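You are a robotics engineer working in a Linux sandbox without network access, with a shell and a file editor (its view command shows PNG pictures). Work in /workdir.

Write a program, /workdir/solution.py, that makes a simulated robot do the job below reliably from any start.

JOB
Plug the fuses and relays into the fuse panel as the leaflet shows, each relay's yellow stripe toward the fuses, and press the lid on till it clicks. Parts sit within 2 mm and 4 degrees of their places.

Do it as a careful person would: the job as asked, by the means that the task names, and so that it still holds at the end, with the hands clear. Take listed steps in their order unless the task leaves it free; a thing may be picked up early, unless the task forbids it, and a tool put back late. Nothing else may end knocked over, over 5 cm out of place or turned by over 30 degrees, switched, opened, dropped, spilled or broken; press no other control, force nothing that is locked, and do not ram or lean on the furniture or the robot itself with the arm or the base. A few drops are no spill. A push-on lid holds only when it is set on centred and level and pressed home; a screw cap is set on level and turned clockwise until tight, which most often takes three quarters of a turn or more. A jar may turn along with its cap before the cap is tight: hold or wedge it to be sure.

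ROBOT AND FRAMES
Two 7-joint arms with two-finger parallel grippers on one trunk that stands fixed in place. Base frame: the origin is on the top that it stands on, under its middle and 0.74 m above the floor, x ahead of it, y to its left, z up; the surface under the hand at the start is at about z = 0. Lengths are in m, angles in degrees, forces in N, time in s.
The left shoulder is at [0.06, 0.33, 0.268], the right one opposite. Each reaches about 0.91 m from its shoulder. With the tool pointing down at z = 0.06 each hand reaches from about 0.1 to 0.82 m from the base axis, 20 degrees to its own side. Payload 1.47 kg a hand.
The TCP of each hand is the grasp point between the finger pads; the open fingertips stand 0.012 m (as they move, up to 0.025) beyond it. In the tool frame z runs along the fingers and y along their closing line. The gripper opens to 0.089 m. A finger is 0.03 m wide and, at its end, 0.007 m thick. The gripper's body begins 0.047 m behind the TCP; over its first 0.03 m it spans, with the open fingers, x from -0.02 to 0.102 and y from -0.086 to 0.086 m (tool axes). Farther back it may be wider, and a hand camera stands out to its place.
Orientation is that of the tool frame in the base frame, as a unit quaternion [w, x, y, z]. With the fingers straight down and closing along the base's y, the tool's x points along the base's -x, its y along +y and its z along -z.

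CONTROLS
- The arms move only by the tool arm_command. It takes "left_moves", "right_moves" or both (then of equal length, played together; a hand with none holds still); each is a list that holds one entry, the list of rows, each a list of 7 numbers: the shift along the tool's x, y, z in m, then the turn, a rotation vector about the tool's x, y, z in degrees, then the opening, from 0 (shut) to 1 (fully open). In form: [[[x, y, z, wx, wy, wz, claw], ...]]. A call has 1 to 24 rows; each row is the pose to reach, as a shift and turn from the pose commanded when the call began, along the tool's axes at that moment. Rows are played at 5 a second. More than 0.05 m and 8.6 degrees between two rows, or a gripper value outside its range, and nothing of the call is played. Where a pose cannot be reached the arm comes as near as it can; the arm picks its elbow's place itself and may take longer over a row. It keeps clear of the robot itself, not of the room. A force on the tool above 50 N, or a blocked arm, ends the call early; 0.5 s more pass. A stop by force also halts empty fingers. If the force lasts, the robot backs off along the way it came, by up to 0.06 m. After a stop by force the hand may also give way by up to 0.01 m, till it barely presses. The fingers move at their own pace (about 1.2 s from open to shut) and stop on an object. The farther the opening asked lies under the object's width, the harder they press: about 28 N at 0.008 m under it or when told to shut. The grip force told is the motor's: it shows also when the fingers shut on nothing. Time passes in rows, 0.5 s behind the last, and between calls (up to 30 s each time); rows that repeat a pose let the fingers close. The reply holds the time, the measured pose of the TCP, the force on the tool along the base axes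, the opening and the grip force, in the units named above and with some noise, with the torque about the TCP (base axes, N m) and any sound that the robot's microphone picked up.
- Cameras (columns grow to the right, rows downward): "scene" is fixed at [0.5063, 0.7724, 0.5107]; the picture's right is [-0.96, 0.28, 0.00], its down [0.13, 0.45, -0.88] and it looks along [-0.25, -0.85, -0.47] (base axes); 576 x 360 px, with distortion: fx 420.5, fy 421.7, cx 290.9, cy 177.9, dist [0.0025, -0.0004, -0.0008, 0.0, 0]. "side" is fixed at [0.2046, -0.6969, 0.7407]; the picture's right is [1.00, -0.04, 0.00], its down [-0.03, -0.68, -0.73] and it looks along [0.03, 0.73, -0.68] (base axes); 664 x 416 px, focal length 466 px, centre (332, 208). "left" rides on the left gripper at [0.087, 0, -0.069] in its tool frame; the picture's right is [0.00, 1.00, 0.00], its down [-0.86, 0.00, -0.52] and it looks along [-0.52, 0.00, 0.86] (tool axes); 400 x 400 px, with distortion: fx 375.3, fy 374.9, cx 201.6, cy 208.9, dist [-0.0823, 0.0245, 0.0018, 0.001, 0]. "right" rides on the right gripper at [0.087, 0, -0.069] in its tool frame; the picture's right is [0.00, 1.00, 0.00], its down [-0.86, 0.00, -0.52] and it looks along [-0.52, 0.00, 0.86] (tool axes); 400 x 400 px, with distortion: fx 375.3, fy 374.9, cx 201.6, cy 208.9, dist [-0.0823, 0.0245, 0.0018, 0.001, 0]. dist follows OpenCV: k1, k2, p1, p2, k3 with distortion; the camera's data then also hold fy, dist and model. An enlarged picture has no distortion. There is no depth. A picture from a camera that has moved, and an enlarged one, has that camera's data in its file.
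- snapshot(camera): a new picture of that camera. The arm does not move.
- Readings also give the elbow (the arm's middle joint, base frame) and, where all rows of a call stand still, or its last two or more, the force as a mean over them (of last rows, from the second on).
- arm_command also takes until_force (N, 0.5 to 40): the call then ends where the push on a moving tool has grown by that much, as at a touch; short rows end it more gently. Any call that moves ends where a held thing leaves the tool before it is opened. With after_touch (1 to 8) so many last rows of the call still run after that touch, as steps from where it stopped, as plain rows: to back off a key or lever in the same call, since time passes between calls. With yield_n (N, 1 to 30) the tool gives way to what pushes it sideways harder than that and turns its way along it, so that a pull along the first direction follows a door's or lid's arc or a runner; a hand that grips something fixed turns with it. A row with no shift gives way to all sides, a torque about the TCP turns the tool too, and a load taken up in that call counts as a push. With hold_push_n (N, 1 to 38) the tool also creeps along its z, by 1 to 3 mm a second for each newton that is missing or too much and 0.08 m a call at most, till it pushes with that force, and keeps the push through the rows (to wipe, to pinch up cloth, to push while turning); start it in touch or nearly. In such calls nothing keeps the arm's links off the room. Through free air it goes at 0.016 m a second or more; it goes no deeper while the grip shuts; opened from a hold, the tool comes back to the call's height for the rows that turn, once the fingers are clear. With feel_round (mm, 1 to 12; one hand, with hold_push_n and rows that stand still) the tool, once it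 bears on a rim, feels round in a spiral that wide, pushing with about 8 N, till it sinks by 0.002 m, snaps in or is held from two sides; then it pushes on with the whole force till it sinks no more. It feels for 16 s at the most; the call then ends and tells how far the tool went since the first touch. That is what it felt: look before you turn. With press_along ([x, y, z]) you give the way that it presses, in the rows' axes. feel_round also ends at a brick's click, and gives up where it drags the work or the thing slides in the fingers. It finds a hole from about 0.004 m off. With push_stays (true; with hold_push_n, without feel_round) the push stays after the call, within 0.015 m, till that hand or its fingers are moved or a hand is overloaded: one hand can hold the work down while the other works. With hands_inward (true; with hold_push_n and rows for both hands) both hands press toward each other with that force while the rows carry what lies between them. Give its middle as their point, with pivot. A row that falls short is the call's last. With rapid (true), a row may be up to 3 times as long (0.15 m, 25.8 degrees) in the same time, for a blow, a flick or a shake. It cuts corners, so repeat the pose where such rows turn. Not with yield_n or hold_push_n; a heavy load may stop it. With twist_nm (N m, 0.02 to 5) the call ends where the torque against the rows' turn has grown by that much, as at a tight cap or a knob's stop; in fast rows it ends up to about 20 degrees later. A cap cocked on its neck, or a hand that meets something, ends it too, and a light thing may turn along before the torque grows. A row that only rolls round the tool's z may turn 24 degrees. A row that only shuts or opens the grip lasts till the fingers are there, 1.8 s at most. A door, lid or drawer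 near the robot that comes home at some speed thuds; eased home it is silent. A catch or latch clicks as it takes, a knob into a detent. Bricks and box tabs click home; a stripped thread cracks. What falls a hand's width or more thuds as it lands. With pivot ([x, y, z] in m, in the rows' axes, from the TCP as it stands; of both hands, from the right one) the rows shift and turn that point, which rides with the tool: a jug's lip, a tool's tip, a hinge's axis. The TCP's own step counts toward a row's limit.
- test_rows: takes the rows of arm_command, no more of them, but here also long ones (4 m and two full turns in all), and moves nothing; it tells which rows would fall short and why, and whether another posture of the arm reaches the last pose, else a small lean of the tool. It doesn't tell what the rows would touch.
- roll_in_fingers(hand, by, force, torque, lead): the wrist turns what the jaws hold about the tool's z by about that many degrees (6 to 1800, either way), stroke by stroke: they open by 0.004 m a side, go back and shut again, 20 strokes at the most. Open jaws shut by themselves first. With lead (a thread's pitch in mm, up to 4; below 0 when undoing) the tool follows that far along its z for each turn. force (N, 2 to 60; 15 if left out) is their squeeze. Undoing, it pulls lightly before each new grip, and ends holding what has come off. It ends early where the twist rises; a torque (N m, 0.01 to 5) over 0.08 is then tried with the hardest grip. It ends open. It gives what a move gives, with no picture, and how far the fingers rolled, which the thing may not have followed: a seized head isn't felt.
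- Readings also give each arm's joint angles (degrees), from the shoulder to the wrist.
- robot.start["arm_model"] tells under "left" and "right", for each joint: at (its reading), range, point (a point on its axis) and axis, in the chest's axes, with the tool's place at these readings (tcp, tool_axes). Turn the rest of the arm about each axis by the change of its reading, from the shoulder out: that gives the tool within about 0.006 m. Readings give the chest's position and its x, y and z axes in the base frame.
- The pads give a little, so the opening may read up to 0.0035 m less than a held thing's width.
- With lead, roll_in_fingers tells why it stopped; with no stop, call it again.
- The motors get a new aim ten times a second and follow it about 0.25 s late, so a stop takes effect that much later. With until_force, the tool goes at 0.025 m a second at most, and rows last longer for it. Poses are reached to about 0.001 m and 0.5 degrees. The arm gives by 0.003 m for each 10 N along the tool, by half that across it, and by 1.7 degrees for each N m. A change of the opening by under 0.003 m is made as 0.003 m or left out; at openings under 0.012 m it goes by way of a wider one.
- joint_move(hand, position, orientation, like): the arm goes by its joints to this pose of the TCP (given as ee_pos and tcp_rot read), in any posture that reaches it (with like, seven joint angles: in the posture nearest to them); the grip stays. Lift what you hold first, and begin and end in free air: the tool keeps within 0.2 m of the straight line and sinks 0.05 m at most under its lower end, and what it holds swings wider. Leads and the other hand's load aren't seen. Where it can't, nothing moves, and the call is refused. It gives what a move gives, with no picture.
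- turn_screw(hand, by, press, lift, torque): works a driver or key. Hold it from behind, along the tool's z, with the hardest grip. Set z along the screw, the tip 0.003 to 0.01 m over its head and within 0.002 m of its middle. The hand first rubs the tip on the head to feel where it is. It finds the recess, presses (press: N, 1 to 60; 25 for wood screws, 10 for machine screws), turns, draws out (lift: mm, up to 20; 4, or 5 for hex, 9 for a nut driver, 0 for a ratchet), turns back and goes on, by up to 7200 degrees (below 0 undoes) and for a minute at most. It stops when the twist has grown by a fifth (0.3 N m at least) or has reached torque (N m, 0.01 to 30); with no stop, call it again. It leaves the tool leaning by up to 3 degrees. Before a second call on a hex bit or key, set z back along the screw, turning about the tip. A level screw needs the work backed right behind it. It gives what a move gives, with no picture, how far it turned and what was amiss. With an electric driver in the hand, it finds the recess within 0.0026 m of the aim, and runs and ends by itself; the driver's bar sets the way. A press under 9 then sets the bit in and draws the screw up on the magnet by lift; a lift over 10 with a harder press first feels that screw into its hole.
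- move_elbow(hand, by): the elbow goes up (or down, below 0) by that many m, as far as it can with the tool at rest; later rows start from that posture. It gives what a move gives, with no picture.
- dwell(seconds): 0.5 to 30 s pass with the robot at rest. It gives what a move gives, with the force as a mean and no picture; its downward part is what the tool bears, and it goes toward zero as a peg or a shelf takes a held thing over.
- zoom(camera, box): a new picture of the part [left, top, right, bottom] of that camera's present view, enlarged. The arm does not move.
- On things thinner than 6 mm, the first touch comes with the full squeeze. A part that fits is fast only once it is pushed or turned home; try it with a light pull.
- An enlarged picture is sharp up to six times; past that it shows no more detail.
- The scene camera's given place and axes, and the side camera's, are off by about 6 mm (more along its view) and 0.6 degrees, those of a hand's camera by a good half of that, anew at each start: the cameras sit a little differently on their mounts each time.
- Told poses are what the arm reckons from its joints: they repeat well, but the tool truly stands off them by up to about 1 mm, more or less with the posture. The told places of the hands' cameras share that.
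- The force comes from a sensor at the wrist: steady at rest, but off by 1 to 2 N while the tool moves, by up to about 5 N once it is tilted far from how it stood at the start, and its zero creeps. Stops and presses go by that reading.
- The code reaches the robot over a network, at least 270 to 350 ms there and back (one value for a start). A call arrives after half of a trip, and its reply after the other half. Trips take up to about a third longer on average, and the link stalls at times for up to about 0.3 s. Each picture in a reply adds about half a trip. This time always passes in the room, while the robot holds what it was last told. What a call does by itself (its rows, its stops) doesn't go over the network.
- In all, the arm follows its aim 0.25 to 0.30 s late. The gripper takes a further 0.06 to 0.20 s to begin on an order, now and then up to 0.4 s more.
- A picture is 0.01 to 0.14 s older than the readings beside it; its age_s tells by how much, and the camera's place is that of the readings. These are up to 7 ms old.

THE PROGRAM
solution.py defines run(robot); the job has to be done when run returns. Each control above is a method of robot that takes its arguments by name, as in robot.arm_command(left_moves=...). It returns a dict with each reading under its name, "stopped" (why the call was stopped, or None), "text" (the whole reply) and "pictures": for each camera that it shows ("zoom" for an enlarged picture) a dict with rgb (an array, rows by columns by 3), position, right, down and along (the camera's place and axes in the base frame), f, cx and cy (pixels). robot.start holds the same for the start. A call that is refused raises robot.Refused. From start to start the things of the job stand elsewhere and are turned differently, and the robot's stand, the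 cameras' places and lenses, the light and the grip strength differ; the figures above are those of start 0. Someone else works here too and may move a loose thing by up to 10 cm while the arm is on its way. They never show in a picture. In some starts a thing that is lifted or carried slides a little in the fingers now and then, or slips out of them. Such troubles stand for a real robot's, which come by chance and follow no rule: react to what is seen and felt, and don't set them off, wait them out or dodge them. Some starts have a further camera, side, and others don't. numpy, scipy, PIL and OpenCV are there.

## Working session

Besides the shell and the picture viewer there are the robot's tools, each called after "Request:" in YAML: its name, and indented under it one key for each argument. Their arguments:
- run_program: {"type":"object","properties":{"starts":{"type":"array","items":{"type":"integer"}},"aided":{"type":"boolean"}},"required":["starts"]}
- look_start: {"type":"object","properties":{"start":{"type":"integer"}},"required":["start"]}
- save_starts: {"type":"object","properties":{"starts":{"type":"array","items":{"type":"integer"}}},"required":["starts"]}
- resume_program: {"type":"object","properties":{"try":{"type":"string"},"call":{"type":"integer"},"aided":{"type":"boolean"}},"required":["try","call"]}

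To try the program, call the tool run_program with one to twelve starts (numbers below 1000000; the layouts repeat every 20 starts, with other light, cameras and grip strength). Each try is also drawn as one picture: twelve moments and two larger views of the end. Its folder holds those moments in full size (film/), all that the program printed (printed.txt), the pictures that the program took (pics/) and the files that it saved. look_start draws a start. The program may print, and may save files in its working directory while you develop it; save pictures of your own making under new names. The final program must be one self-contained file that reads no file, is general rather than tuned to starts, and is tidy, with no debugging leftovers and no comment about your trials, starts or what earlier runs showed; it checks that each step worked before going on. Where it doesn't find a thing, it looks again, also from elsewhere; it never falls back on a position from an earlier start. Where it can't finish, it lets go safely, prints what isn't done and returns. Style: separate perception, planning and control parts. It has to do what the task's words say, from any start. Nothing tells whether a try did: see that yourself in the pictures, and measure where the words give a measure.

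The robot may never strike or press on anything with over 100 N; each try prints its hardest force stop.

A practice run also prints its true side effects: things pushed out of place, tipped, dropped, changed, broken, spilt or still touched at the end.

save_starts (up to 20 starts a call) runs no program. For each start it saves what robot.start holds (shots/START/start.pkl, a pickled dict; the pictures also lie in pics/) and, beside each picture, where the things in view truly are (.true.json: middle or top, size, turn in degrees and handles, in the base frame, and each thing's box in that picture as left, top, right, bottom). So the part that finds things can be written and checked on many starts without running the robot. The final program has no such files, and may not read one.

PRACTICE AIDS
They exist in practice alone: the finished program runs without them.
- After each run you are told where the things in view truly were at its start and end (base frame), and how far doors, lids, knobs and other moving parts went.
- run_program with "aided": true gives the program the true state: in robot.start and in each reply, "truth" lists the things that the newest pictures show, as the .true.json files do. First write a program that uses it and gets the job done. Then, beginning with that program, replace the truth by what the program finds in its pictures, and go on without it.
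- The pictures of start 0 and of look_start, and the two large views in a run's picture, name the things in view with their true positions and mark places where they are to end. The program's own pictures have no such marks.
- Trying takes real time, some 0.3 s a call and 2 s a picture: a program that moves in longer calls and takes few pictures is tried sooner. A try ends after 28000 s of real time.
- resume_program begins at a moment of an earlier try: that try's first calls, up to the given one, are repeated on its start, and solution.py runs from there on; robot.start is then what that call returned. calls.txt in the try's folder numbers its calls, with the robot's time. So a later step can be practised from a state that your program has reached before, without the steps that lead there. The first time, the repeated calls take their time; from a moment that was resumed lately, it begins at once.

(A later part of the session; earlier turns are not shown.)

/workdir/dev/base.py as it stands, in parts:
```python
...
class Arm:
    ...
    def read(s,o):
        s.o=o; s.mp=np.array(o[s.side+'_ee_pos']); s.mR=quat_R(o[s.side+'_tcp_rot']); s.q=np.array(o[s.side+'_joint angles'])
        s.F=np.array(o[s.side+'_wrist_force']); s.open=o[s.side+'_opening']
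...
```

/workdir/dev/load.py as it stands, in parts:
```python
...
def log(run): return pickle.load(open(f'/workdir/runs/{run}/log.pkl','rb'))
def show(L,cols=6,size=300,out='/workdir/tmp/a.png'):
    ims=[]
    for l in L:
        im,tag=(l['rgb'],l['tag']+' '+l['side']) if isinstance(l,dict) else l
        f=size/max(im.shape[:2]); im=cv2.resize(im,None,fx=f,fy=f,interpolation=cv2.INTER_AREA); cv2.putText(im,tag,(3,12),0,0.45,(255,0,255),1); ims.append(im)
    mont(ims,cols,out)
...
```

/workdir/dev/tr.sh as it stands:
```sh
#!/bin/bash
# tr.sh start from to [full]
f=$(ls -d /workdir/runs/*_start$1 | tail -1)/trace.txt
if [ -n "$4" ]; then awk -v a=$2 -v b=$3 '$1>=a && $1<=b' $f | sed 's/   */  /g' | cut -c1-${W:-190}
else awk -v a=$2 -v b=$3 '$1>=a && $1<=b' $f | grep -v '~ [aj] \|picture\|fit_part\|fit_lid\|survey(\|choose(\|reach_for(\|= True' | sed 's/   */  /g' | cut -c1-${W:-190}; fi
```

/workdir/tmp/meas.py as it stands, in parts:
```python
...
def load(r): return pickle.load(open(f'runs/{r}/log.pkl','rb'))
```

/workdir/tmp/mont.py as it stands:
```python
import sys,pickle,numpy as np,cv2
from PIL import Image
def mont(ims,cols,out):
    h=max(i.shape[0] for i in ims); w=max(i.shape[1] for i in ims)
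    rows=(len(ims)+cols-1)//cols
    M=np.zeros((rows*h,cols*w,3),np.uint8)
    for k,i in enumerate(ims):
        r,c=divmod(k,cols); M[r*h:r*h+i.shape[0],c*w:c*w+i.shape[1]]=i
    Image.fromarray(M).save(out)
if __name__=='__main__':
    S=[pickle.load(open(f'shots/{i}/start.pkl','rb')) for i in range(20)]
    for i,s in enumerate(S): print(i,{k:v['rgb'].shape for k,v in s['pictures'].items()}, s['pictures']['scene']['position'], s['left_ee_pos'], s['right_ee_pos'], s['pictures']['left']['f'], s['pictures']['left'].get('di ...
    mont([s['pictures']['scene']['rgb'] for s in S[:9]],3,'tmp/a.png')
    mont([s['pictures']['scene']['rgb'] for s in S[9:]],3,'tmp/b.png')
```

Request:
run_program:
  starts: [54,64,71,73,76,78]
  aided: true

```text
start 54: the program ran to its end; ended at 4377 s after 1949 calls; force stops 0; side effects: none; picture: runs/018_start54/film.png
truly, at the start (base frame, m): maxi fuse middle [0.271, 0.202, 0.004], turned -68.0 degrees; maxi fuse middle [0.479, 0.112, 0.004], turned 75.0 degrees; maxi fuse middle [0.323, 0.193, 0.004], turned 82.0 degrees; maxi fuse middle [0.098, -0.007, 0.004], turned 146.0 degrees; maxi fuse middle [0.163, 0.142, 0.004], turned 2.0 degrees; maxi fuse middle [0.493, 0.016, 0.004], turned -123.0 degrees; plug-in relay middle [0.15, -0.239, 0.014], turned 73.0 degrees; plug-in relay middle [0.209, -0.313, 0.014], turned 45.0 degrees; plug-in relay middle [0.233, -0.213, 0.014], turned 115.0 degrees; plug-in relay middle [0.342, -0.525, 0.014], turned 7.0 degrees; fuse panel lid middle [0.44, -0.138, 0.031], turned -90.0 degrees; fuse leaflet middle [0.639, -0.133, 0.133], turned -89.0 degrees
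truly, at the end (base frame, m): maxi fuse middle [0.286, -0.103, 0.041], turned -90.0 degrees; maxi fuse middle [0.286, -0.227, 0.041], turned -90.0 degrees; maxi fuse middle [0.286, -0.165, 0.041], turned -90.0 degrees; maxi fuse middle [0.286, -0.072, 0.041], turned -90.0 degrees; maxi fuse middle [0.286, -0.134, 0.041], turned -90.0 degrees; maxi fuse middle [0.286, -0.196, 0.041], turned -90.0 degrees; plug-in relay middle [0.334, -0.127, 0.043], turned -90.0 degrees; plug-in relay middle [0.334, -0.22, 0.043], turned -90.0 degrees; plug-in relay middle [0.334, -0.08, 0.043], turned -90.0 degrees; plug-in relay middle [0.334, -0.173, 0.043], turned -90.0 degrees; fuse panel lid middle [0.392, -0.144, 0.056], turned -90.0 degrees; trailer hub middle [0.29, 0.485, 0.03], turned -90.0 degrees; hub oil seal middle [0.25, 0.775, 0.005], turned -90.0 degrees; large taper bearing middle [0.265, 0.855, 0.008], turned -90.0 degrees; hub leaflet middle [0.608, 0.65, 0.133], turned -90.0 degrees
forced drop at [0.288, 0.013, 0.18]
R1: the relay slipped out of the right hand
forced drop at [0.287, 0.05, 0.181]
R1: the relay slipped out of the left hand
R1: the pins did not find their slots
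forced drop at [0.362, -0.221, 0.18]
R1: the relay slipped out of the right hand
forced drop at [0.407, -0.117, 0.18]
R1: the relay slipped out of the right hand
forced drop at [0.245, 0.032, 0.18]
R1: the relay slipped out of the left hand
forced drop at [0.263, 0.056, 0.18]
R1: the relay slipped out of the left hand
F3: the fuse slipped out of the left hand
lid share 0.39
forced drop at [0.389, -0.142, 0.156]
lid: the lid slipped out of the right hand
lid: not all parts were found
lid: not all parts were found
lid: not all parts were found
lid: not all parts were found
lid: not all parts were found
lid: not all parts were found
lid: not all parts were found
lid: not all parts were found
lid: not all parts were found
lid: not all parts were found
lid: not all parts were found
lid: not all parts were found
lid: not all parts were found
Giving up: lid failed 14 times. Not done: lid.
left ['lid'] calls 1949 pics 686 t 4376.5 cpu 381

start 64: the program ran to its end; ended at 4694 s after 2056 calls; force stops 0; side effects: none; picture: runs/018_start64/film.png
truly, at the start (base frame, m): maxi fuse middle [0.159, 0.059, 0.004], turned 3.0 degrees; maxi fuse middle [0.165, -0.089, 0.004], turned -64.0 degrees; maxi fuse middle [0.459, 0.196, 0.004], turned -31.0 degrees; maxi fuse middle [0.135, 0.128, 0.004], turned 111.0 degrees; maxi fuse middle [0.452, 0.129, 0.004], turned 64.0 degrees; maxi fuse middle [0.215, 0.111, 0.004], turned -97.0 degrees; plug-in relay middle [0.282, 0.075, 0.015], turned 173.0 degrees; plug-in relay middle [0.231, -0.374, 0.014], turned 94.0 degrees; plug-in relay middle [0.155, -0.254, 0.014], turned 172.0 degrees; plug-in relay middle [0.497, -0.247, 0.014], turned 45.0 degrees; fuse panel lid middle [0.43, -0.077, 0.031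], turned -87.0 degrees; fuse leaflet middle [0.646, -0.047, 0.133], turned -91.0 degrees
truly, at the end (base frame, m): maxi fuse middle [0.286, -0.003, 0.041], turned -90.0 degrees; maxi fuse middle [0.286, -0.128, 0.041], turned -90.0 degrees; maxi fuse middle [0.286, -0.066, 0.041], turned -90.0 degrees; maxi fuse middle [0.286, 0.028, 0.041], turned -90.0 degrees; maxi fuse middle [0.286, -0.035, 0.041], turned -90.0 degrees; maxi fuse middle [0.286, -0.096, 0.041], turned -90.0 degrees; plug-in relay middle [0.334, -0.027, 0.043], turned -90.0 degrees; plug-in relay middle [0.334, -0.12, 0.043], turned -90.0 degrees; plug-in relay middle [0.334, 0.02, 0.043], turned -90.0 degrees; plug-in relay middle [0.334, -0.073, 0.043], turned -90.0 degrees; fuse panel lid middle [0.374, -0.059, 0.056], turned -96.0 degrees; trailer hub middle [0.29, 0.585, 0.03], turned -90.0 degrees
forced drop at [0.196, -0.276, 0.18]
R1: the relay slipped out of the right hand
forced drop at [0.274, -0.129, 0.18]
R1: the relay slipped out of the right hand
forced drop at [0.276, 0.069, 0.18]
R2: the relay slipped out of the left hand
forced drop at [0.298, 0.032, 0.18]
R2: the relay slipped out of the left hand
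R3: the relay has slid too far for handing over
R3: the relay was not between the fingers
forced drop at [0.217, -0.086, 0.18]
R3: the relay slipped out of the right hand
forced drop at [0.236, -0.205, 0.18]
R4: the relay slipped out of the right hand
R4: the relay has slid too far for handing over
lid share 0.81
forced drop at [0.334, -0.056, 0.156]
lid: the lid slipped out of the right hand
lid: not all parts were found
lid: not all parts were found
lid: not all parts were found
lid: not all parts were found
lid: not all parts were found
lid: not all parts were found
lid: not all parts were found
lid: not all parts were found
lid: not all parts were found
lid: not all parts were found
lid: not all parts were found
lid: not all parts were found
lid: not all parts were found
Giving up: lid failed 14 times. Not done: lid.
left ['lid'] calls 2056 pics 710 t 4694.1 cpu 464

start 71: the program did not end by itself; ended at 28403 s after 12074 calls; force stops 0; side effects: none; picture: runs/018_start71/film.png
truly, at the start (base frame, m): maxi fuse middle [0.214, 0.195, 0.004], turned 112.0 degrees; maxi fuse middle [0.396, 0.3, 0.004], turned -84.0 degrees; maxi fuse middle [0.219, -0.045, 0.004], turned 119.0 degrees; maxi fuse middle [0.475, 0.303, 0.004], turned -132.0 degrees; maxi fuse middle [0.425, 0.238, 0.004], turned -174.0 degrees; maxi fuse middle [0.23, 0.025, 0.004], turned -36.0 degrees; plug-in relay middle [0.208, -0.203, 0.014], turned -110.0 degrees; plug-in relay middle [0.128, -0.071, 0.014], turned 28.0 degrees; plug-in relay middle [0.428, -0.055, 0.014], turned -8.0 degrees; plug-in relay middle [0.422, -0.164, 0.014], turned 53.0 degrees; fuse panel lid middle [0.441, 0.092, 0.031], turned -95.0 degrees; fuse leaflet middle [0.631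, 0.05, 0.133], turned -88.0 degrees
truly, at the end (base frame, m): maxi fuse middle [0.214, 0.195, 0.004], turned 112.0 degrees; maxi fuse middle [0.396, 0.3, 0.004], turned -84.0 degrees; maxi fuse middle [0.179, 0.015, 0.004], turned 114.0 degrees; maxi fuse middle [0.475, 0.303, 0.004], turned -132.0 degrees; maxi fuse middle [0.425, 0.238, 0.004], turned -174.0 degrees; maxi fuse middle [0.23, 0.025, 0.004], turned -36.0 degrees; plug-in relay middle [0.208, -0.203, 0.014], turned -110.0 degrees; plug-in relay middle [0.128, -0.071, 0.014], turned 28.0 degrees; plug-in relay middle [0.262, -0.093, 0.021], turned -103.0 degrees; plug-in relay middle [0.422, -0.164, 0.014], turned 53.0 degrees; fuse panel lid middle [0.441, 0.092, 0.031], turned -95.0 degrees; trailer hub middle [0.29, 0.685, 0.03], turned -90.0 degrees
forced drop at [0.328, -0.01, 0.18]
R1: the relay slipped out of the right hand
R1: the fuse was not between the fingers
R1: a relay is out of reach
R1: a relay is out of reach
R1: a relay is out of reach
R1: a relay is out of reach
R1: a relay is out of reach
R1: a relay is out of reach
R1: a relay is out of reach
R1: a relay is out of reach
R1: a relay is out of reach

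start 73: the program ran to its end; ended at 8497 s after 3970 calls; force stops 0; side effects: none; picture: runs/018_start73/film.png
truly, at the start (base frame, m): maxi fuse middle [0.156, 0.171, 0.004], turned -36.0 degrees; maxi fuse middle [0.44, 0.076, 0.004], turned 168.0 degrees; maxi fuse middle [0.36, 0.183, 0.004], turned -4.0 degrees; maxi fuse middle [0.393, 0.131, 0.004], turned 18.0 degrees; maxi fuse middle [0.153, 0.282, 0.004], turned -35.0 degrees; maxi fuse middle [0.382, 0.061, 0.004], turned 126.0 degrees; plug-in relay middle [0.119, -0.194, 0.014], turned 108.0 degrees; plug-in relay middle [0.349, -0.379, 0.014], turned 17.0 degrees; plug-in relay middle [0.144, -0.058, 0.014], turned 77.0 degrees; plug-in relay middle [0.395, -0.298, 0.014], turned 16.0 degrees; fuse panel lid middle [0.394, -0.094, 0.031], turned -86.0 degrees; fuse leaflet middle [0.592, -0.069, 0.133], turned -87.0 degrees
truly, at the end (base frame, m): maxi fuse middle [0.156, 0.171, 0.004], turned -36.0 degrees; maxi fuse middle [0.44, 0.076, 0.004], turned 168.0 degrees; maxi fuse middle [0.36, 0.183, 0.004], turned -4.0 degrees; maxi fuse middle [0.393, 0.131, 0.004], turned 18.0 degrees; maxi fuse middle [0.153, 0.282, 0.004], turned -35.0 degrees; maxi fuse middle [0.382, 0.061, 0.004], turned 126.0 degrees; plug-in relay middle [0.284, -0.026, 0.044], turned -90.0 degrees; plug-in relay middle [0.365, 0.276, 0.014], turned -10.0 degrees; plug-in relay middle [0.284, 0.02, 0.043], turned -90.0 degrees; plug-in relay middle [0.322, -0.031, 0.046], turned 3.0 degrees; fuse panel lid middle [0.396, -0.095, 0.031], turned -87.0 degrees; trailer hub middle [0.24, 0.585, 0.03], turned -90.0 degrees; hub leaflet middle [0.558, 0.75, 0.133], turned -90.0 degrees
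forced drop at [0.341, 0.03, 0.18]
R2: the relay slipped out of the right hand
forced drop at [0.286, 0.059, 0.18]
R2: the relay slipped out of the left hand
forced drop at [0.333, -0.045, 0.18]
R3: the relay slipped out of the right hand
R3: the relay does not latch in this socket
R3: not all parts were found
R3: not all parts were found
R3: not all parts were found
R3: not all parts were found
R3: not all parts were found
R3: not all parts were found
R3: not all parts were found
R3: not all parts were found
R3: not all parts were found
R3: not all parts were found
R3: not all parts were found
R3: not all parts were found
Giving up: R3 failed 14 times. Not done: R3, R4, F1, F2, F3, F4, F5, F6, lid.
left ['R3', 'R4', 'F1', 'F2', 'F3', 'F4', 'F5', 'F6', 'lid'] calls 3970 pics 2365 t 8496.6 cpu 2239

start 76: the program ran to its end; ended at 4435 s after 1930 calls; force stops 0; side effects: none; picture: runs/018_start76/film.png
truly, at the start (base frame, m): maxi fuse middle [0.093, 0.227, 0.004], turned 119.0 degrees; maxi fuse middle [0.221, -0.067, 0.004], turned 164.0 degrees; maxi fuse middle [0.147, -0.103, 0.004], turned 172.0 degrees; maxi fuse middle [0.147, 0.148, 0.004], turned -43.0 degrees; maxi fuse middle [0.446, 0.234, 0.004], turned 153.0 degrees; maxi fuse middle [0.213, 0.221, 0.004], turned 41.0 degrees; plug-in relay middle [0.422, -0.169, 0.014], turned 133.0 degrees; plug-in relay middle [0.192, -0.374, 0.014], turned 130.0 degrees; plug-in relay middle [0.141, -0.156, 0.014], turned 152.0 degrees; plug-in relay middle [0.31, -0.402, 0.014], turned 168.0 degrees; fuse panel lid middle [0.46, 0.02, 0.031], turned 93.0 degrees; fuse leaflet middle [0.644, -0.05, 0.133], turned -90.0 degrees
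truly, at the end (base frame, m): maxi fuse middle [0.286, -0.003, 0.041], turned -90.0 degrees; maxi fuse middle [0.286, -0.127, 0.041], turned -90.0 degrees; maxi fuse middle [0.286, -0.065, 0.041], turned -90.0 degrees; maxi fuse middle [0.286, 0.028, 0.041], turned -90.0 degrees; maxi fuse middle [0.286, -0.034, 0.041], turned -90.0 degrees; maxi fuse middle [0.286, -0.096, 0.041], turned -90.0 degrees; plug-in relay middle [0.334, -0.027, 0.043], turned -90.0 degrees; plug-in relay middle [0.334, -0.12, 0.043], turned -90.0 degrees; plug-in relay middle [0.334, 0.02, 0.043], turned -90.0 degrees; plug-in relay middle [0.334, -0.073, 0.043], turned -90.0 degrees; fuse panel lid middle [0.498, -0.032, 0.031], turned 89.0 degrees; trailer hub middle [0.29, 0.585, 0.03], turned -90.0 degrees
forced drop at [0.175, -0.135, 0.179]
R1: the relay slipped out of the left hand
forced drop at [0.278, -0.361, 0.179]
R3: the relay slipped out of the right hand
forced drop at [0.224, -0.318, 0.18]
R4: the relay slipped out of the right hand
R4: the relay slipped out of the right hand
forced drop at [0.288, 0.023, 0.18]
F5: the fuse slipped out of the left hand
forced drop at [0.149, 0.018, 0.181]
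F5: the fuse slipped out of the left hand
lid share 0.67
forced drop at [0.358, -0.028, 0.156]
lid: the lid slipped out of the left hand
lid: not all parts were found
lid: not all parts were found
lid: not all parts were found
lid: not all parts were found
lid: not all parts were found
lid: not all parts were found
lid: not all parts were found
lid: not all parts were found
lid: not all parts were found
lid: not all parts were found
lid: not all parts were found
lid: not all parts were found
lid: not all parts were found
Giving up: lid failed 14 times. Not done: lid.
left ['lid'] calls 1930 pics 608 t 4434.8 cpu 329

start 78: the program ran to its end; ended at 11156 s after 4481 calls; force stops 0; side effects: none; picture: runs/018_start78/film.png
truly, at the start (base frame, m): maxi fuse middle [0.091, 0.186, 0.004], turned 122.0 degrees; maxi fuse middle [0.223, 0.097, 0.004], turned 145.0 degrees; maxi fuse middle [0.39, 0.134, 0.004], turned -153.0 degrees; maxi fuse middle [0.336, 0.392, 0.004], turned -136.0 degrees; maxi fuse middle [0.475, 0.195, 0.004], turned -27.0 degrees; maxi fuse middle [0.415, 0.232, 0.004], turned 178.0 degrees; plug-in relay middle [0.499, -0.186, 0.014], turned 128.0 degrees; plug-in relay middle [0.184, -0.088, 0.014], turned 100.0 degrees; plug-in relay middle [0.101, -0.177, 0.014], turned -126.0 degrees; plug-in relay middle [0.259, -0.297, 0.014], turned 125.0 degrees; fuse panel lid middle [0.466, -0.009, 0.031], turned -92.0 degrees; fuse leaflet middle [0.643, 0.002, 0.133], turned -88.0 degrees
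truly, at the end (base frame, m): maxi fuse middle [0.091, 0.186, 0.004], turned 122.0 degrees; maxi fuse middle [0.223, 0.097, 0.004], turned 145.0 degrees; maxi fuse middle [0.44, 0.307, 0.004], turned 95.0 degrees; maxi fuse middle [0.339, 0.032, 0.066], turned 114.0 degrees; maxi fuse middle [0.475, 0.195, 0.004], turned -27.0 degrees; maxi fuse middle [0.163, 0.001, 0.004], turned 51.0 degrees; plug-in relay middle [0.334, 0.073, 0.043], turned -90.0 degrees; plug-in relay middle [0.334, -0.02, 0.043], turned -90.0 degrees; plug-in relay middle [0.334, 0.12, 0.043], turned -90.0 degrees; plug-in relay middle [0.334, 0.027, 0.043], turned -90.0 degrees; fuse panel lid middle [0.468, -0.009, 0.031], turned -92.0 degrees; trailer hub middle [0.29, 0.685, 0.03], turned -90.0 degrees
forced drop at [0.315, -0.093, 0.18]
R4: the relay slipped out of the right hand
forced drop at [0.336, 0.25, 0.18]
F1: the fuse slipped out of the left hand
F1: the fuse does not latch in this socket
F1: a fuse is not where it was seen
F1: a fuse is out of reach
forced drop at [0.352, 0.17, 0.179]
F1: the fuse slipped out of the left hand
forced drop at [0.337, 0.027, 0.18]
F1: the fuse slipped out of the left hand
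F1: a fuse is not where it was seen
F1: a fuse is out of reach
F1: a fuse is not where it was seen
F1: a fuse is out of reach
F1: a fuse is not where it was seen
F1: a fuse is out of reach
F1: a fuse is not where it was seen
F1: a fuse is out of reach
Giving up: F1 failed 14 times. Not done: F1, F2, F3, F4, F5, F6, lid.
left ['F1', 'F2', 'F3', 'F4', 'F5', 'F6', 'lid'] calls 4481 pics 1985 t 11155.8 cpu 1259
```

```bash
cd /workdir; ls -la runs/018_start71 | head -12; grep '!!' runs/018_start73/trace.txt | awk '{$2="";print}' | grep -v 'fetch:\|survey:\|choose:' | head; echo; grep '!!' runs/018_start78/trace.txt | awk '{$2="";print}' | grep 'plug:\|confirm:\|make_room: a fuse is out\|pick: the' | head -12;  grep '!!' runs/018_start54/trace.txt | grep 'plug' | cut -c1-100
```

```text
total 3796
drwxr-xr-x  4 agent agent    4096 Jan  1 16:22 .
drwxr-xr-x 72 agent agent    4096 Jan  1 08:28 ..
-rw-r--r--  1 agent agent  271839 Jan  1  1970 calls.txt
drwxr-xr-x  2 agent agent    4096 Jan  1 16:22 film
-rw-r--r--  1 agent agent 1542895 Jan  1  1970 film.png
drwxr-xr-x  2 agent agent  528384 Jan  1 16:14 pics
-rw-r--r--  1 agent agent     373 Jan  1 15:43 printed.txt
-rw-r--r--  1 agent agent  108726 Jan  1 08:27 solution.py
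-rw-r--r--  1 agent agent 1404222 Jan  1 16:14 trace.txt
137  !! make_room: the relay slipped out of the right hand
415  !! plug: the relay does not latch in this socket
3969  !! persist: R3 failed 14 times

425  !! plug: the fuse does not latch in this socket
778  !! confirm: a fuse is not where it was seen
1124  !! make_room: a fuse is out of reach
1802  !! confirm: a fuse is not where it was seen
2144  !! make_room: a fuse is out of reach
2480  !! confirm: a fuse is not where it was seen
2819  !! make_room: a fuse is out of reach
3153  !! confirm: a fuse is not where it was seen
3806  !! make_room: a fuse is out of reach
4142  !! confirm: a fuse is not where it was seen
4480  !! make_room: a fuse is out of reach
 253  578.9   !! plug: the pins did not find their slots
```

```bash
cd /workdir && cat > tmp/t40.py <<'E'
exec(open('/workdir/dev/load.py').read())
I=[]
for s in (54,64,76):
    D=pickle.load(open(f'/workdir/runs/018_start{s}/log.pkl','rb')); L=[l for l in D['log'] if 'lidlook' in l['tag']]
    for l in L: l['rgb']=cv2.imdecode(l['rgb'],1)
    pickle.dump(dict(D,log=L),open(f'/workdir/tmp/lid{s}.pkl','wb'))
    print(s,len(L),[t for t in L[0]['truth'] if 'lid' in t['name']], list(D['dumps'] or [])[:40])
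    I+=L[:4]
show(I,cols=4,size=330)
E
python3 tmp/t40.py
```

```text
54 5 [{'name': 'fuse panel lid', 'centre': [0.392, -0.144, 0.056], 'size': [0.204, 0.11, 0.061], 'yaw': -90.0, 'tilt': 34, 'foot_top_z': [0.0, 0.113]}] [69, 107, 167, 261, 298, 335, 369, 410, 469, 522, 557, 613, 668, 703, 735, 783, 817, 852, 886, 914, 993, 1072, 1151, 1231, 1310, 1390, 1471, 1549, 1631, 1710, 1789, 1869]
64 5 [{'name': 'fuse panel lid', 'centre': [0.374, -0.059, 0.056], 'size': [0.204, 0.11, 0.061], 'yaw': -96.0, 'tilt': 34, 'foot_top_z': [0.0, 0.112]}] [69, 106, 151, 235, 256, 302, 362, 403, 439, 479, 537, 555, 598, 655, 689, 723, 758, 792, 826, 860, 889, 978, 1068, 1157, 1247, 1336, 1426, 1517, 1607, 1697, 1787, 1876, 1965]
76 5 [{'name': 'fuse panel lid', 'centre': [0.498, -0.032, 0.031], 'size': [0.204, 0.11, 0.061], 'yaw': 89.0, 'tilt': 167, 'foot_top_z': [-0.011, 0.073]}] [69, 134, 229, 263, 277, 339, 353, 387, 439, 497, 552, 586, 620, 634, 652, 718, 752, 781, 868, 957, 1045, 1134, 1223, 1311, 1400, 1488, 1576, 1665, 1753, 1841]
```

View /workdir/tmp/a.png

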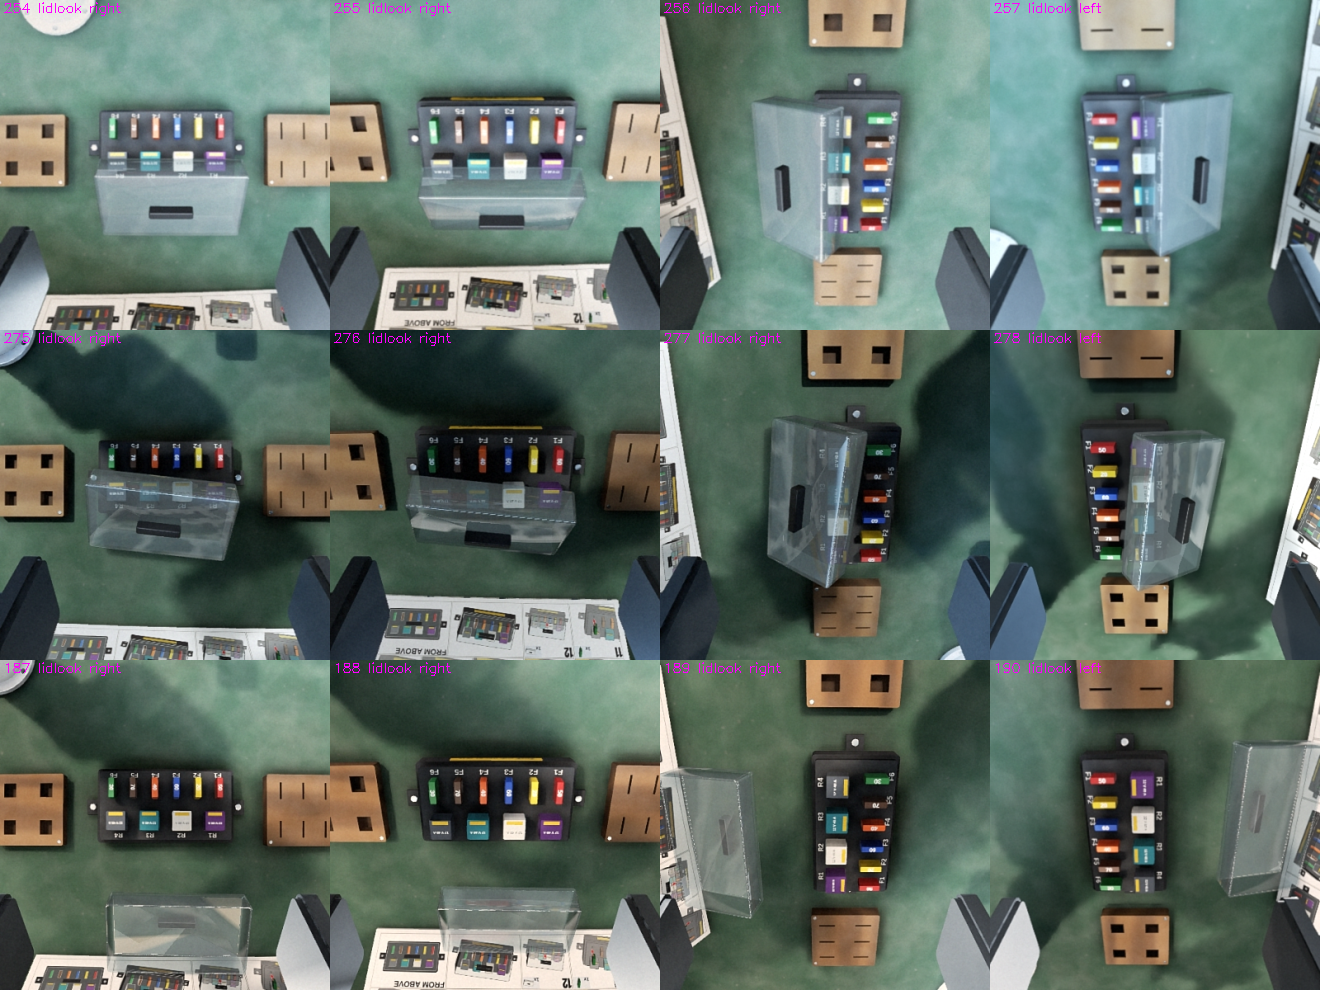

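```bash
cd /workdir && W=175 dev/tr.sh 73 345 420 | grep -v 'persist\|choose_part(R3) = .*xx' | tail -42; W=175 dev/tr.sh 73 398 416 full | grep '~ a'
```

```text
 352  794.3  inspect(relay@[501, 56, 28])
 357  812.4  choose_part(R3) = [relay@[342, -382, 14],relay@[505, 63, 28],6.857]
 357  812.4  inspect(relay@[505, 63, 28])
 362  831.2  choose_part(R3) = [relay@[342, -382, 14],relay@[504, 62, 29],6.857]
 362  831.2  inspect(relay@[342, -382, 14])
 366  841.0  choose_part(R3) = [relay@[343, -381, 14],relay@[504, 62, 29],6.449]
 366  841.0  = relay@[343, -381, 14]
 366  841.0  pick(relay@[343, -381, 14], [G(c0.3 w28 o41)])
 369  849.6  confirm(right, relay@[343, -381, 14])
 370  849.6  come_down(right, P[358.7, -375.8, 29.9][-178.2, -25.2, -0.1])
 372  854.9  = [right,G(c0.3 w28 o41)]
 374  858.7  = right
 374  858.7  choose_part(R3) = [relay@[343, -380, 14],relay@[504, 62, 29],6.355]
 374  858.7  hand_over(right)
 379  867.0  fit_held([v147,v148], relay, P[300.0, 0.2, 180.3][-101.0, 100.8, 41.7], P[-3.6, -0.0, 16.2][-69.3, 69.3, -69.3]) = [0.7997,P[-4.4, 0.5, 15.5][-69.3, 69.4, -69.2]]
 379  867.0  find_stripe(v148, P[299.5, 14.2, 172.4][134.8, 0.1, 0.1]) = P[299.5, 14.2, 172.4][134.8, 0.1, 0.1]
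 385  878.4  = left
 385  878.4  = left
 385  878.4  plug(left, R3)
 389  890.9  line_up(left, P[283.4, -72.9, 37.0][180.0, -0.0, 0.0])
 391  890.9  fit_held([v149,v150], relay, P[283.8, -73.6, 119.1][0.2, -179.8, 0.2], P[0.2, -0.0, 37.1][0.3, 0.0, -180.0]) = [0.6795,P[-0.7, 0.8, 36.7][0.3, 0.0, -180.0]]
 391  890.9  push_home(left, P[282.8, -73.6, 73.7][-0.0, -179.8, -0.0], 0.012)
 398  923.0  = False
 398  923.0  stands_in(left, P[283.4, -72.9, 37.0][180.0, -0.0, 0.0])
 400  923.0  fit_held([v151,v152], relay, P[284.3, -72.4, 66.2][3.2, -177.3, 2.1], P[-0.7, 0.8, 36.7][0.3, 0.0, -180.0]) = [0.7557,P[0.5, 0.8, 30.3][-3.6, 0.0, -180.0]]
 402  927.4  press_head(left, [0.283, -0.073, 0.062])
 410  943.2  = False
 410  943.2  pull_out(left, Load(grasp=Grasp(in_hand=array([[-9.99994838e-01,  5.23355994e-14, -3.21319862e-03,
 411  944.8  come_down(left, P[283.7, -72.9, 74.1][-0.0, -179.8, -0.0])
 415  953.8  !! plug: the relay does not latch in this socket
 415  953.8  recover()
 416  955.1  lay_down(left)
 398  923.0  ~ a left [284.3, -72.9, 65.8] F[-0.3, -2.6, 1.9] o28.5 {'hold_push_n': 1} 
 401  926.1  ~ a left [284.6, -71.3, 63.6] F[0.0, -0.4, 0.0] o33.9  
 402  927.4  ~ a left [284.3, -71.5, 109.1] F[-0.1, -0.6, -0.4] o33.9  
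 403  929.1  ~ a left [284.4, -71.9, 109.2] F[-0.3, -0.4, -0.2] o0.0  
 404  930.2  ~ a left [283.1, -73.7, 98.6] F[-0.2, -0.5, -0.2] o0.0  
 405  932.8  ~ a left [283.7, -74.1, 86.2] F[-0.3, -0.5, 0.0] o0.0 {'until_force': 5} ['stopped in row 7 (left hand): the force on the tool changed by as much as was asked; th
 406  935.4  ~ a left [285.1, -75.6, 85.7] F[-2.0, 2.3, 23.6] o0.0 {'hold_push_n': 22} 
 407  938.1  ~ a left [284.5, -75.8, 85.3] F[0.1, 1.5, 36.6] o0.0 {'hold_push_n': 37} 
 408  939.2  ~ a left [284.5, -75.8, 85.2] F[-1.4, 4.7, 43.2] o0.0  
 409  941.9  ~ a left [279.0, -67.2, 85.8] F[-0.2, -0.1, 0.6] o0.0 {'hold_push_n': 1} 
 410  943.2  ~ a left [278.8, -66.9, 131.0] F[-0.2, -0.3, -0.3] o0.0  
 411  944.8  ~ a left [279.0, -67.0, 130.9] F[-0.3, -0.3, -0.3] o33.9  
 412  945.9  ~ a left [283.8, -73.5, 122.5] F[-0.7, 0.2, -0.4] o33.9  
 413  949.4  ~ a left [284.1, -73.4, 73.0] F[-0.2, -0.3, -0.1] o33.9 {'until_force': 5} 
 414  951.1  ~ a left [284.1, -73.4, 73.2] F[-0.2, -0.1, 0.2] o28.0  
 415  953.8  ~ a left [284.2, -73.4, 117.8] F[-0.1, -0.3, -0.6] o28.0  
 416  955.1  ~ a right [261.5, -313.2, 280.5] F[-0.2, -0.4, 0.0] o88.8  
```

```bash
cd /workdir && cat > tmp/t40.py <<'E'
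exec(open('/workdir/dev/load.py').read())
for s in (73,78):
    D=pickle.load(open(f'/workdir/runs/018_start{s}/log.pkl','rb')); L=D['log'][:420]
    pickle.dump(dict(D,log=L),open(f'/workdir/tmp/log{s}.pkl','wb')); print(list(D['dumps'])[:22])
    if s==73: L73=L; print({k:np.round(v[0]) for k,v in D['plan'].items()})
L=L73
for l in L: l['rgb']=cv2.imdecode(l['rgb'],1)
I=[l for l in L[136:175] if l['tag'].split()[1] in('inspect',)][:6]+[L[150],L[152]]+[l for l in L[153:175] if l['rgb'].shape[0]==400][:4]
show(I,cols=4,size=330)
E
python3 tmp/t40.py; W=175 dev/tr.sh 73 391 398 full | grep '~ a'; grep choose_part runs/018_start73/trace.txt | head -30 | cut -c1-110 | awk '{$2="";print}'
```

```text
[61, 123, 137, 211, 302, 316, 423, 687, 969, 1246, 1521, 1786, 2061, 2390, 2666, 2944, 3217, 3491]
{'R1': array([124.,  84., 143.]), 'R2': array([225., 220., 215.]), 'R3': array([ 78., 154., 160.]), 'R4': array([120., 123., 129.]), 'F1': array([175.,  74.,  73.]), 'F2': array([222., 202.,  84.]), 'F3': array([ 78., 115., 185.]), 'F4': array([224., 137.,  76.]), 'F5': array([122.,  96.,  80.]), 'F6': array([ 87., 162., 107.])}
[71, 155, 189, 241, 255, 323, 337, 433, 779, 1124, 1389, 1461, 1803, 2144, 2481, 2819, 3154, 3806, 4143]
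 392  893.8  ~ a left [283.1, -74.4, 88.9] F[-0.2, -0.5, -0.1] o28.0  
 393  895.6  ~ a left [283.3, -73.7, 83.8] F[-0.3, 0.4, 0.1] o28.0 {'until_force': 5} ['stopped in row 5 (left hand): the force on the tool changed by as much as was asked; th
 394  913.7  ~ a left [283.5, -72.3, 72.5] F[11.2, -7.8, 1.8] o28.5 {'hold_push_n': 37, 'feel_round': 4} ['the left tool went since the first touch: [0.0, 0.0013, -0.0003]']
 395  916.5  ~ a left [284.0, -72.7, 72.1] F[0.0, 1.9, 22.2] o28.5 {'hold_push_n': 22} 
 396  919.2  ~ a left [284.2, -72.8, 68.2] F[0.8, 1.6, 34.5] o28.8 {'hold_push_n': 37} 
 397  920.3  ~ a left [284.2, -72.9, 65.9] F[1.2, 1.2, 33.7] o28.5  
 398  923.0  ~ a left [284.3, -72.9, 65.8] F[-0.3, -2.6, 1.9] o28.5 {'hold_push_n': 1} 
91  choose_part(R1) = [relay@[143, -64, 14],relay@[343, -381, 14],18.07]
99  choose_part(R1) = [relay@[143, -64, 14],relay@[343, -381, 14],18.19]
124  choose_part(R2) = [relay@[120, -200, 14],relay@[343, -381, 14],18.96]
194  choose_part(R2) = [relay@[287, 136, 32],relay@[388, -300, 14],31.88]
199  choose_part(R2) = [relay@[289, 136, 34],relay@[388, -300, 14],29.99]
251  choose_part(R2) = [relay@[172, 529, 14],relay@[343, -380, 14],17.42]
264  choose_part(R2) = [relay@[265, 425, 14],relay@[343, -380, 14],16.79]
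271  choose_part(R2) = [relay@[265, 425, 14],relay@[343, -380, 14],15.35]
279  choose_part(R2) = [relay@[265, 424, 14],relay@[343, -380, 14],14.54]
303  choose_part(R3) = [relay@[388, -300, 14],relay@[343, -380, 14],22.91]
357  choose_part(R3) = [relay@[342, -382, 14],relay@[505, 63, 28],6.857]
362  choose_part(R3) = [relay@[342, -382, 14],relay@[504, 62, 29],6.857]
366  choose_part(R3) = [relay@[343, -381, 14],relay@[504, 62, 29],6.449]
374  choose_part(R3) = [relay@[343, -380, 14],relay@[504, 62, 29],6.355]
2109  choose_part(R3) = [relay@[301, -138, 13],relay@[365, 282, 14],28.16]
3701  choose_part(R3) = [relay@[301, -138, 12],relay@[365, 282, 14],28.16]
```

View /workdir/tmp/a.png

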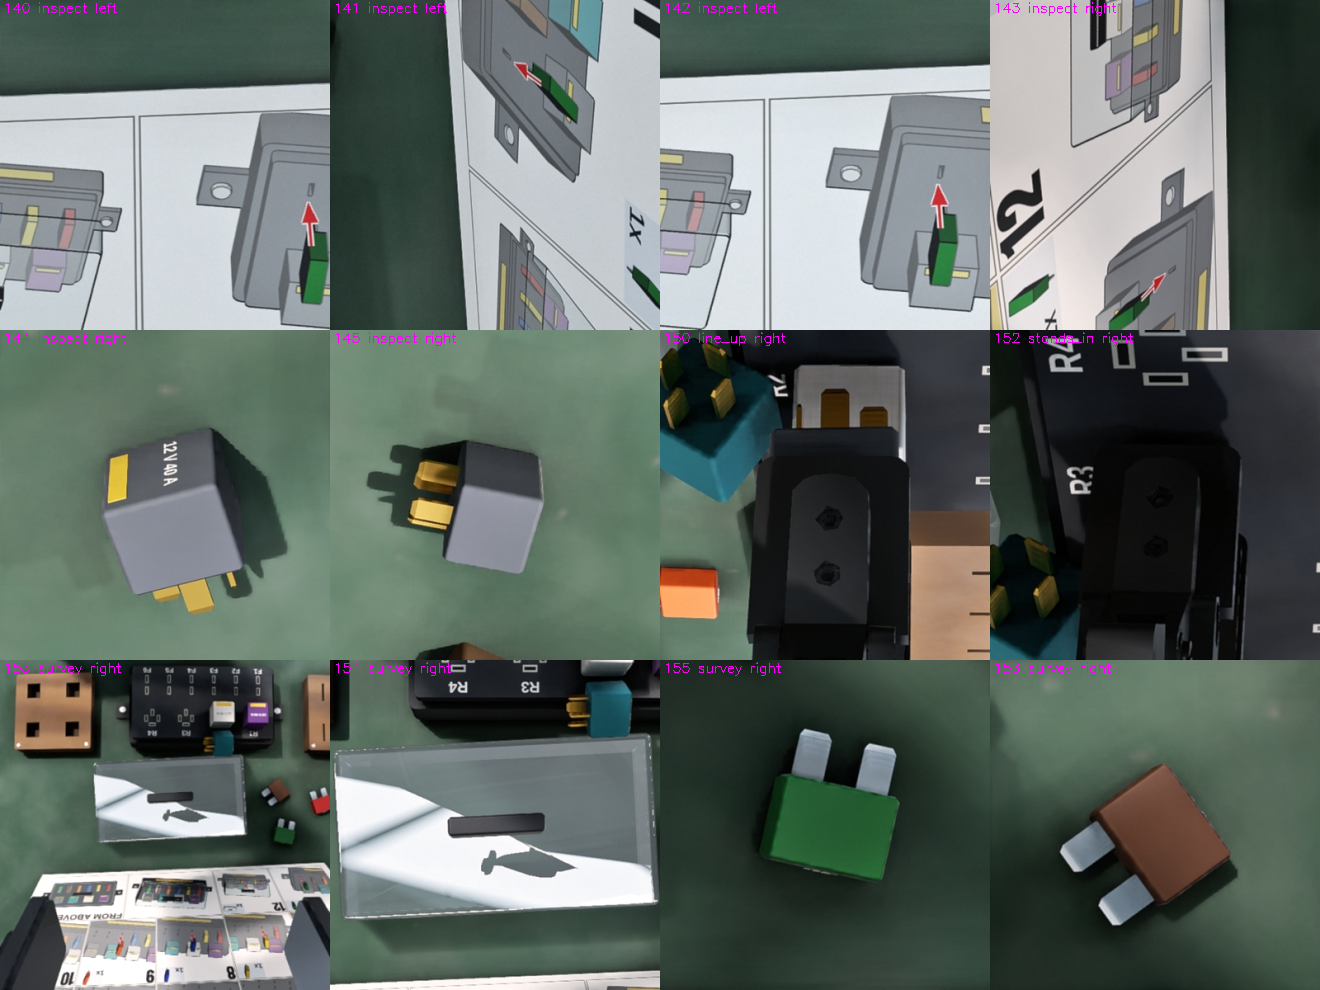

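```bash
cd /workdir && W=150 dev/tr.sh 71 95 330 | grep -v 'come_down\|= \[\|confirm(\|= l\|= r\|survey\|fetch' | head -64 | cut -c1-120; ls runs/018_start71/pics | sed -n 120,124p
```

```text
 100  213.4  pick(relay@[422, -54, 14], [G(c0.3 w28 o41)])
 109  236.5  FORCED DROP
 111  239.8  recover()
 111  239.8  STATE
 160  353.9  inspect(relay@[264, -85, 17])
 164  372.6  = False
 164  372.6  inspect(relay@[262, -83, 12])
 168  384.7  = False
 168  384.7  inspect(relay@[265, -89, 30])
 172  397.9  = False
 172  397.9  inspect(relay@[261, -86, 29])
 176  412.1  = False
 190  442.4  inspect(relay@[254, -89, 9])
 194  454.2  = False
 237  559.5  inspect(relay@[261, -87, 29])
 241  579.1  = False
 241  579.1  inspect(relay@[262, -83, 12])
 245  592.2  = False
 245  592.2  inspect(relay@[265, -89, 29])
 249  605.3  = False
 249  605.3  inspect(relay@[344, 135, 29])
 254  620.7  = False
 254  620.7  inspect(relay@[262, -88, 24])
 259  636.8  = False
 304  721.9  inspect(relay@[253, -89, 9])
 308  733.1  = False
 308  733.1  inspect(relay@[284, -194, 49])
 312  746.0  = False
 312  746.0  inspect(relay@[264, -84, 15])
 316  757.9  = False
 316  757.9  inspect(relay@[356, -195, 47])
 320  771.1  = False
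 320  771.1  inspect(relay@[377, 134, 61])
 326  790.1  = False
10046_zoom.png
10047_zoom.json
10047_zoom.png
10048_zoom.json
10048_zoom.png
```

```bash
cd /workdir && W=200 dev/tr.sh 78 337 430 full | grep 'choose_part\|inspect(' | cut -c1-120; W=200 dev/tr.sh 78 337 385 full | grep -B1 'fit_part.*= .0.[6-9]' | grep -v 'refit\|^--' | cut -c1-150 | head -30;  W=200 dev/tr.sh 78 1461 1803 full | grep 'fit_part.*0\.3[2-5].*0\.0[1-5]\|confirm\|choose_part' | cut -c1-170 | head -24
```

```text
 372  820.2  choose_part(F1) = [fuse@[409, 233, 4],fuse@[395, 137, 1],6.521]
 372  820.2  inspect(fuse@[409, 233, 4])
 377  837.3  choose_part(F1) = [fuse@[409, 232, 4],fuse@[395, 137, 1],7.18]
 385  853.8  choose_part(F1) = [fuse@[409, 232, 4],fuse@[395, 137, 1],7.257]
 342  745.6  picture 92 left zoom
 342  745.6  fit_part([v92], [0.48, 0.191, 0.0]) = [0.972,fuse,P[471.1, 197.9, 2.4][54.9, -89.1, -88.7]]
 343  745.6  picture 93 left zoom
 343  745.6  fit_part([v93], [0.396, 0.136, 0.0]) = [0.9579,fuse,P[385.7, 132.4, 0.9][79.9, -49.0, -49.4]]
 344  745.6  picture 94 left zoom
 344  745.6  fit_part([v94], [0.23, 0.093, 0.0]) = [0.8582,fuse,P[215.6, 99.2, -1.2][48.6, -94.5, -93.1]]
 345  745.6  picture 95 left zoom
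 345  745.6  fit_part([v95], [0.409, 0.231, 0.0]) = [0.9466,fuse,P[419.2, 233.8, -0.3][71.0, 70.6, 67.8]]
 352  774.6  picture 98 left zoom
 352  774.6  fit_part([v98], [0.094, 0.182, 0.0]) = [0.9545,fuse,P[88.1, 190.6, 3.5][31.6, -109.8, -107.3]]
 371  820.2  picture 107 right zoom
 371  820.2  fit_part([v107], [0.226, -0.514, 0.0]) = [0.6902,fuse,P[222.9, -502.4, 26.6][-2.2, -0.0, 0.5]]
 372  820.2  picture 108 right zoom
 372  820.2  fit_part([v108], [0.177, -0.523, 0.0]) = [0.7828,fuse,P[209.5, -511.5, 7.1][62.8, 76.2, 74.1]]
 377  837.3  picture 110 left zoom
 377  837.3  fit_part([v109,v110], [0.409, 0.233, 0.0]) = [0.9107,fuse,P[420.2, 232.1, 4.3][70.5, 69.3, 67.5]]
 381  844.9  picture 111 left zoom
1496 3656.5  choose_part(F1) = [fuse@[199, -513, 4],fuse@[399, 131, 4],4.228]
1529 3740.9  choose_part(F1) = [fuse@[199, -514, 4],fuse@[399, 131, 4],4.302]
1561 3823.9  choose_part(F1) = [fuse@[199, -513, 4],fuse@[399, 131, 4],3.862]
1595 3909.3  choose_part(F1) = [fuse@[199, -513, 4],fuse@[399, 131, 4],4.164]
1630 3997.6  choose_part(F1) = [fuse@[199, -513, 4],fuse@[399, 131, 4],4.507]
1662 4081.4  choose_part(F1) = [fuse@[199, -513, 4],fuse@[399, 131, 4],4.09]
1695 4165.5  choose_part(F1) = [fuse@[199, -513, 4],fuse@[399, 131, 4],4.455]
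1730 4251.5  choose_part(F1) = [fuse@[199, -513, 4],fuse@[399, 131, 4],4.042]
1764 4336.9  choose_part(F1) = [fuse@[200, -513, 4],fuse@[399, 131, 4],4.274]
1798 4422.3  choose_part(F1) = [fuse@[200, -513, 4],fuse@[399, 131, 4],4.45]
1801 4435.2  confirm(right, fuse@[200, -513, 4])
1802 4435.2  !! confirm: a fuse is not where it was seen
```

```bash
cd /workdir && cat > tmp/t40.py <<'E'
exec(open('/workdir/dev/load.py').read())
L=pickle.load(open('/workdir/tmp/log78.pkl','rb'))['log']
for l in L: l['rgb']=cv2.imdecode(l['rgb'],1)
print([t for t in L[91]['truth'] if 'fuse' in t['name']])
I=[L[91],L[106],L[107],L[108]]
for n in (112,161,163,164,167,168,171,172):
    f=glob.glob(f'/workdir/runs/018_start71/pics/{n:03d}_*.png')
    if f: I.append((np.array(Image.open(f[0]).convert('RGB')),os.path.basename(f[0])))
show(I,cols=4,size=330)
E
python3 tmp/t40.py
```

```text
[{'name': 'maxi fuse', 'centre': [0.091, 0.186, 0.004], 'size': [0.009, 0.029, 0.034], 'yaw': 122.0, 'tilt': 90, 'foot_top_z': [0.0, 0.009]}, {'name': 'maxi fuse', 'centre': [0.223, 0.097, 0.004], 'size': [0.009, 0.029, 0.034], 'yaw': 145.0, 'tilt': 90, 'foot_top_z': [0.0, 0.009]}, {'name': 'maxi fuse', 'centre': [0.39, 0.134, 0.004], 'size': [0.009, 0.029, 0.034], 'yaw': -153.0, 'tilt': 90, 'foot_top_z': [0.0, 0.009]}, {'name': 'maxi fuse', 'centre': [0.336, 0.245, 0.024], 'size': [0.009, 0.029, 0.034], 'yaw': 71.0, 'tilt': 90, 'foot_top_z': [0.02, 0.029]}, {'name': 'maxi fuse', 'centre': [0.475, 0.195, 0.004], 'size': [0.009, 0.029, 0.034], 'yaw': -27.0, 'tilt': 90, 'foot_top_z': [0.0, 0.009]}, {'name': 'maxi fuse', 'centre': [0.415, 0.232, 0.004], 'size': [0.009, 0.029, 0.034], 'yaw': 178.0, 'tilt': 90, 'foot_top_z': [0.0, 0.009]}, {'name': 'fuse panel lid', 'centre': [0.468, -0.009, 0.031], 'size': [0.204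, 0.11, 0.061], 'yaw': -92.0, 'tilt': 0, 'foot_top_z': [0.0, 0.061]}, {'name': 'fuse leaflet', 'centre': [0.643, 0.002, 0.133], 'size': [0.42, 0.193, 0.265], 'yaw': -88.0, 'tilt': 0, 'foot_top_z': [0.0, 0.265]}]
```

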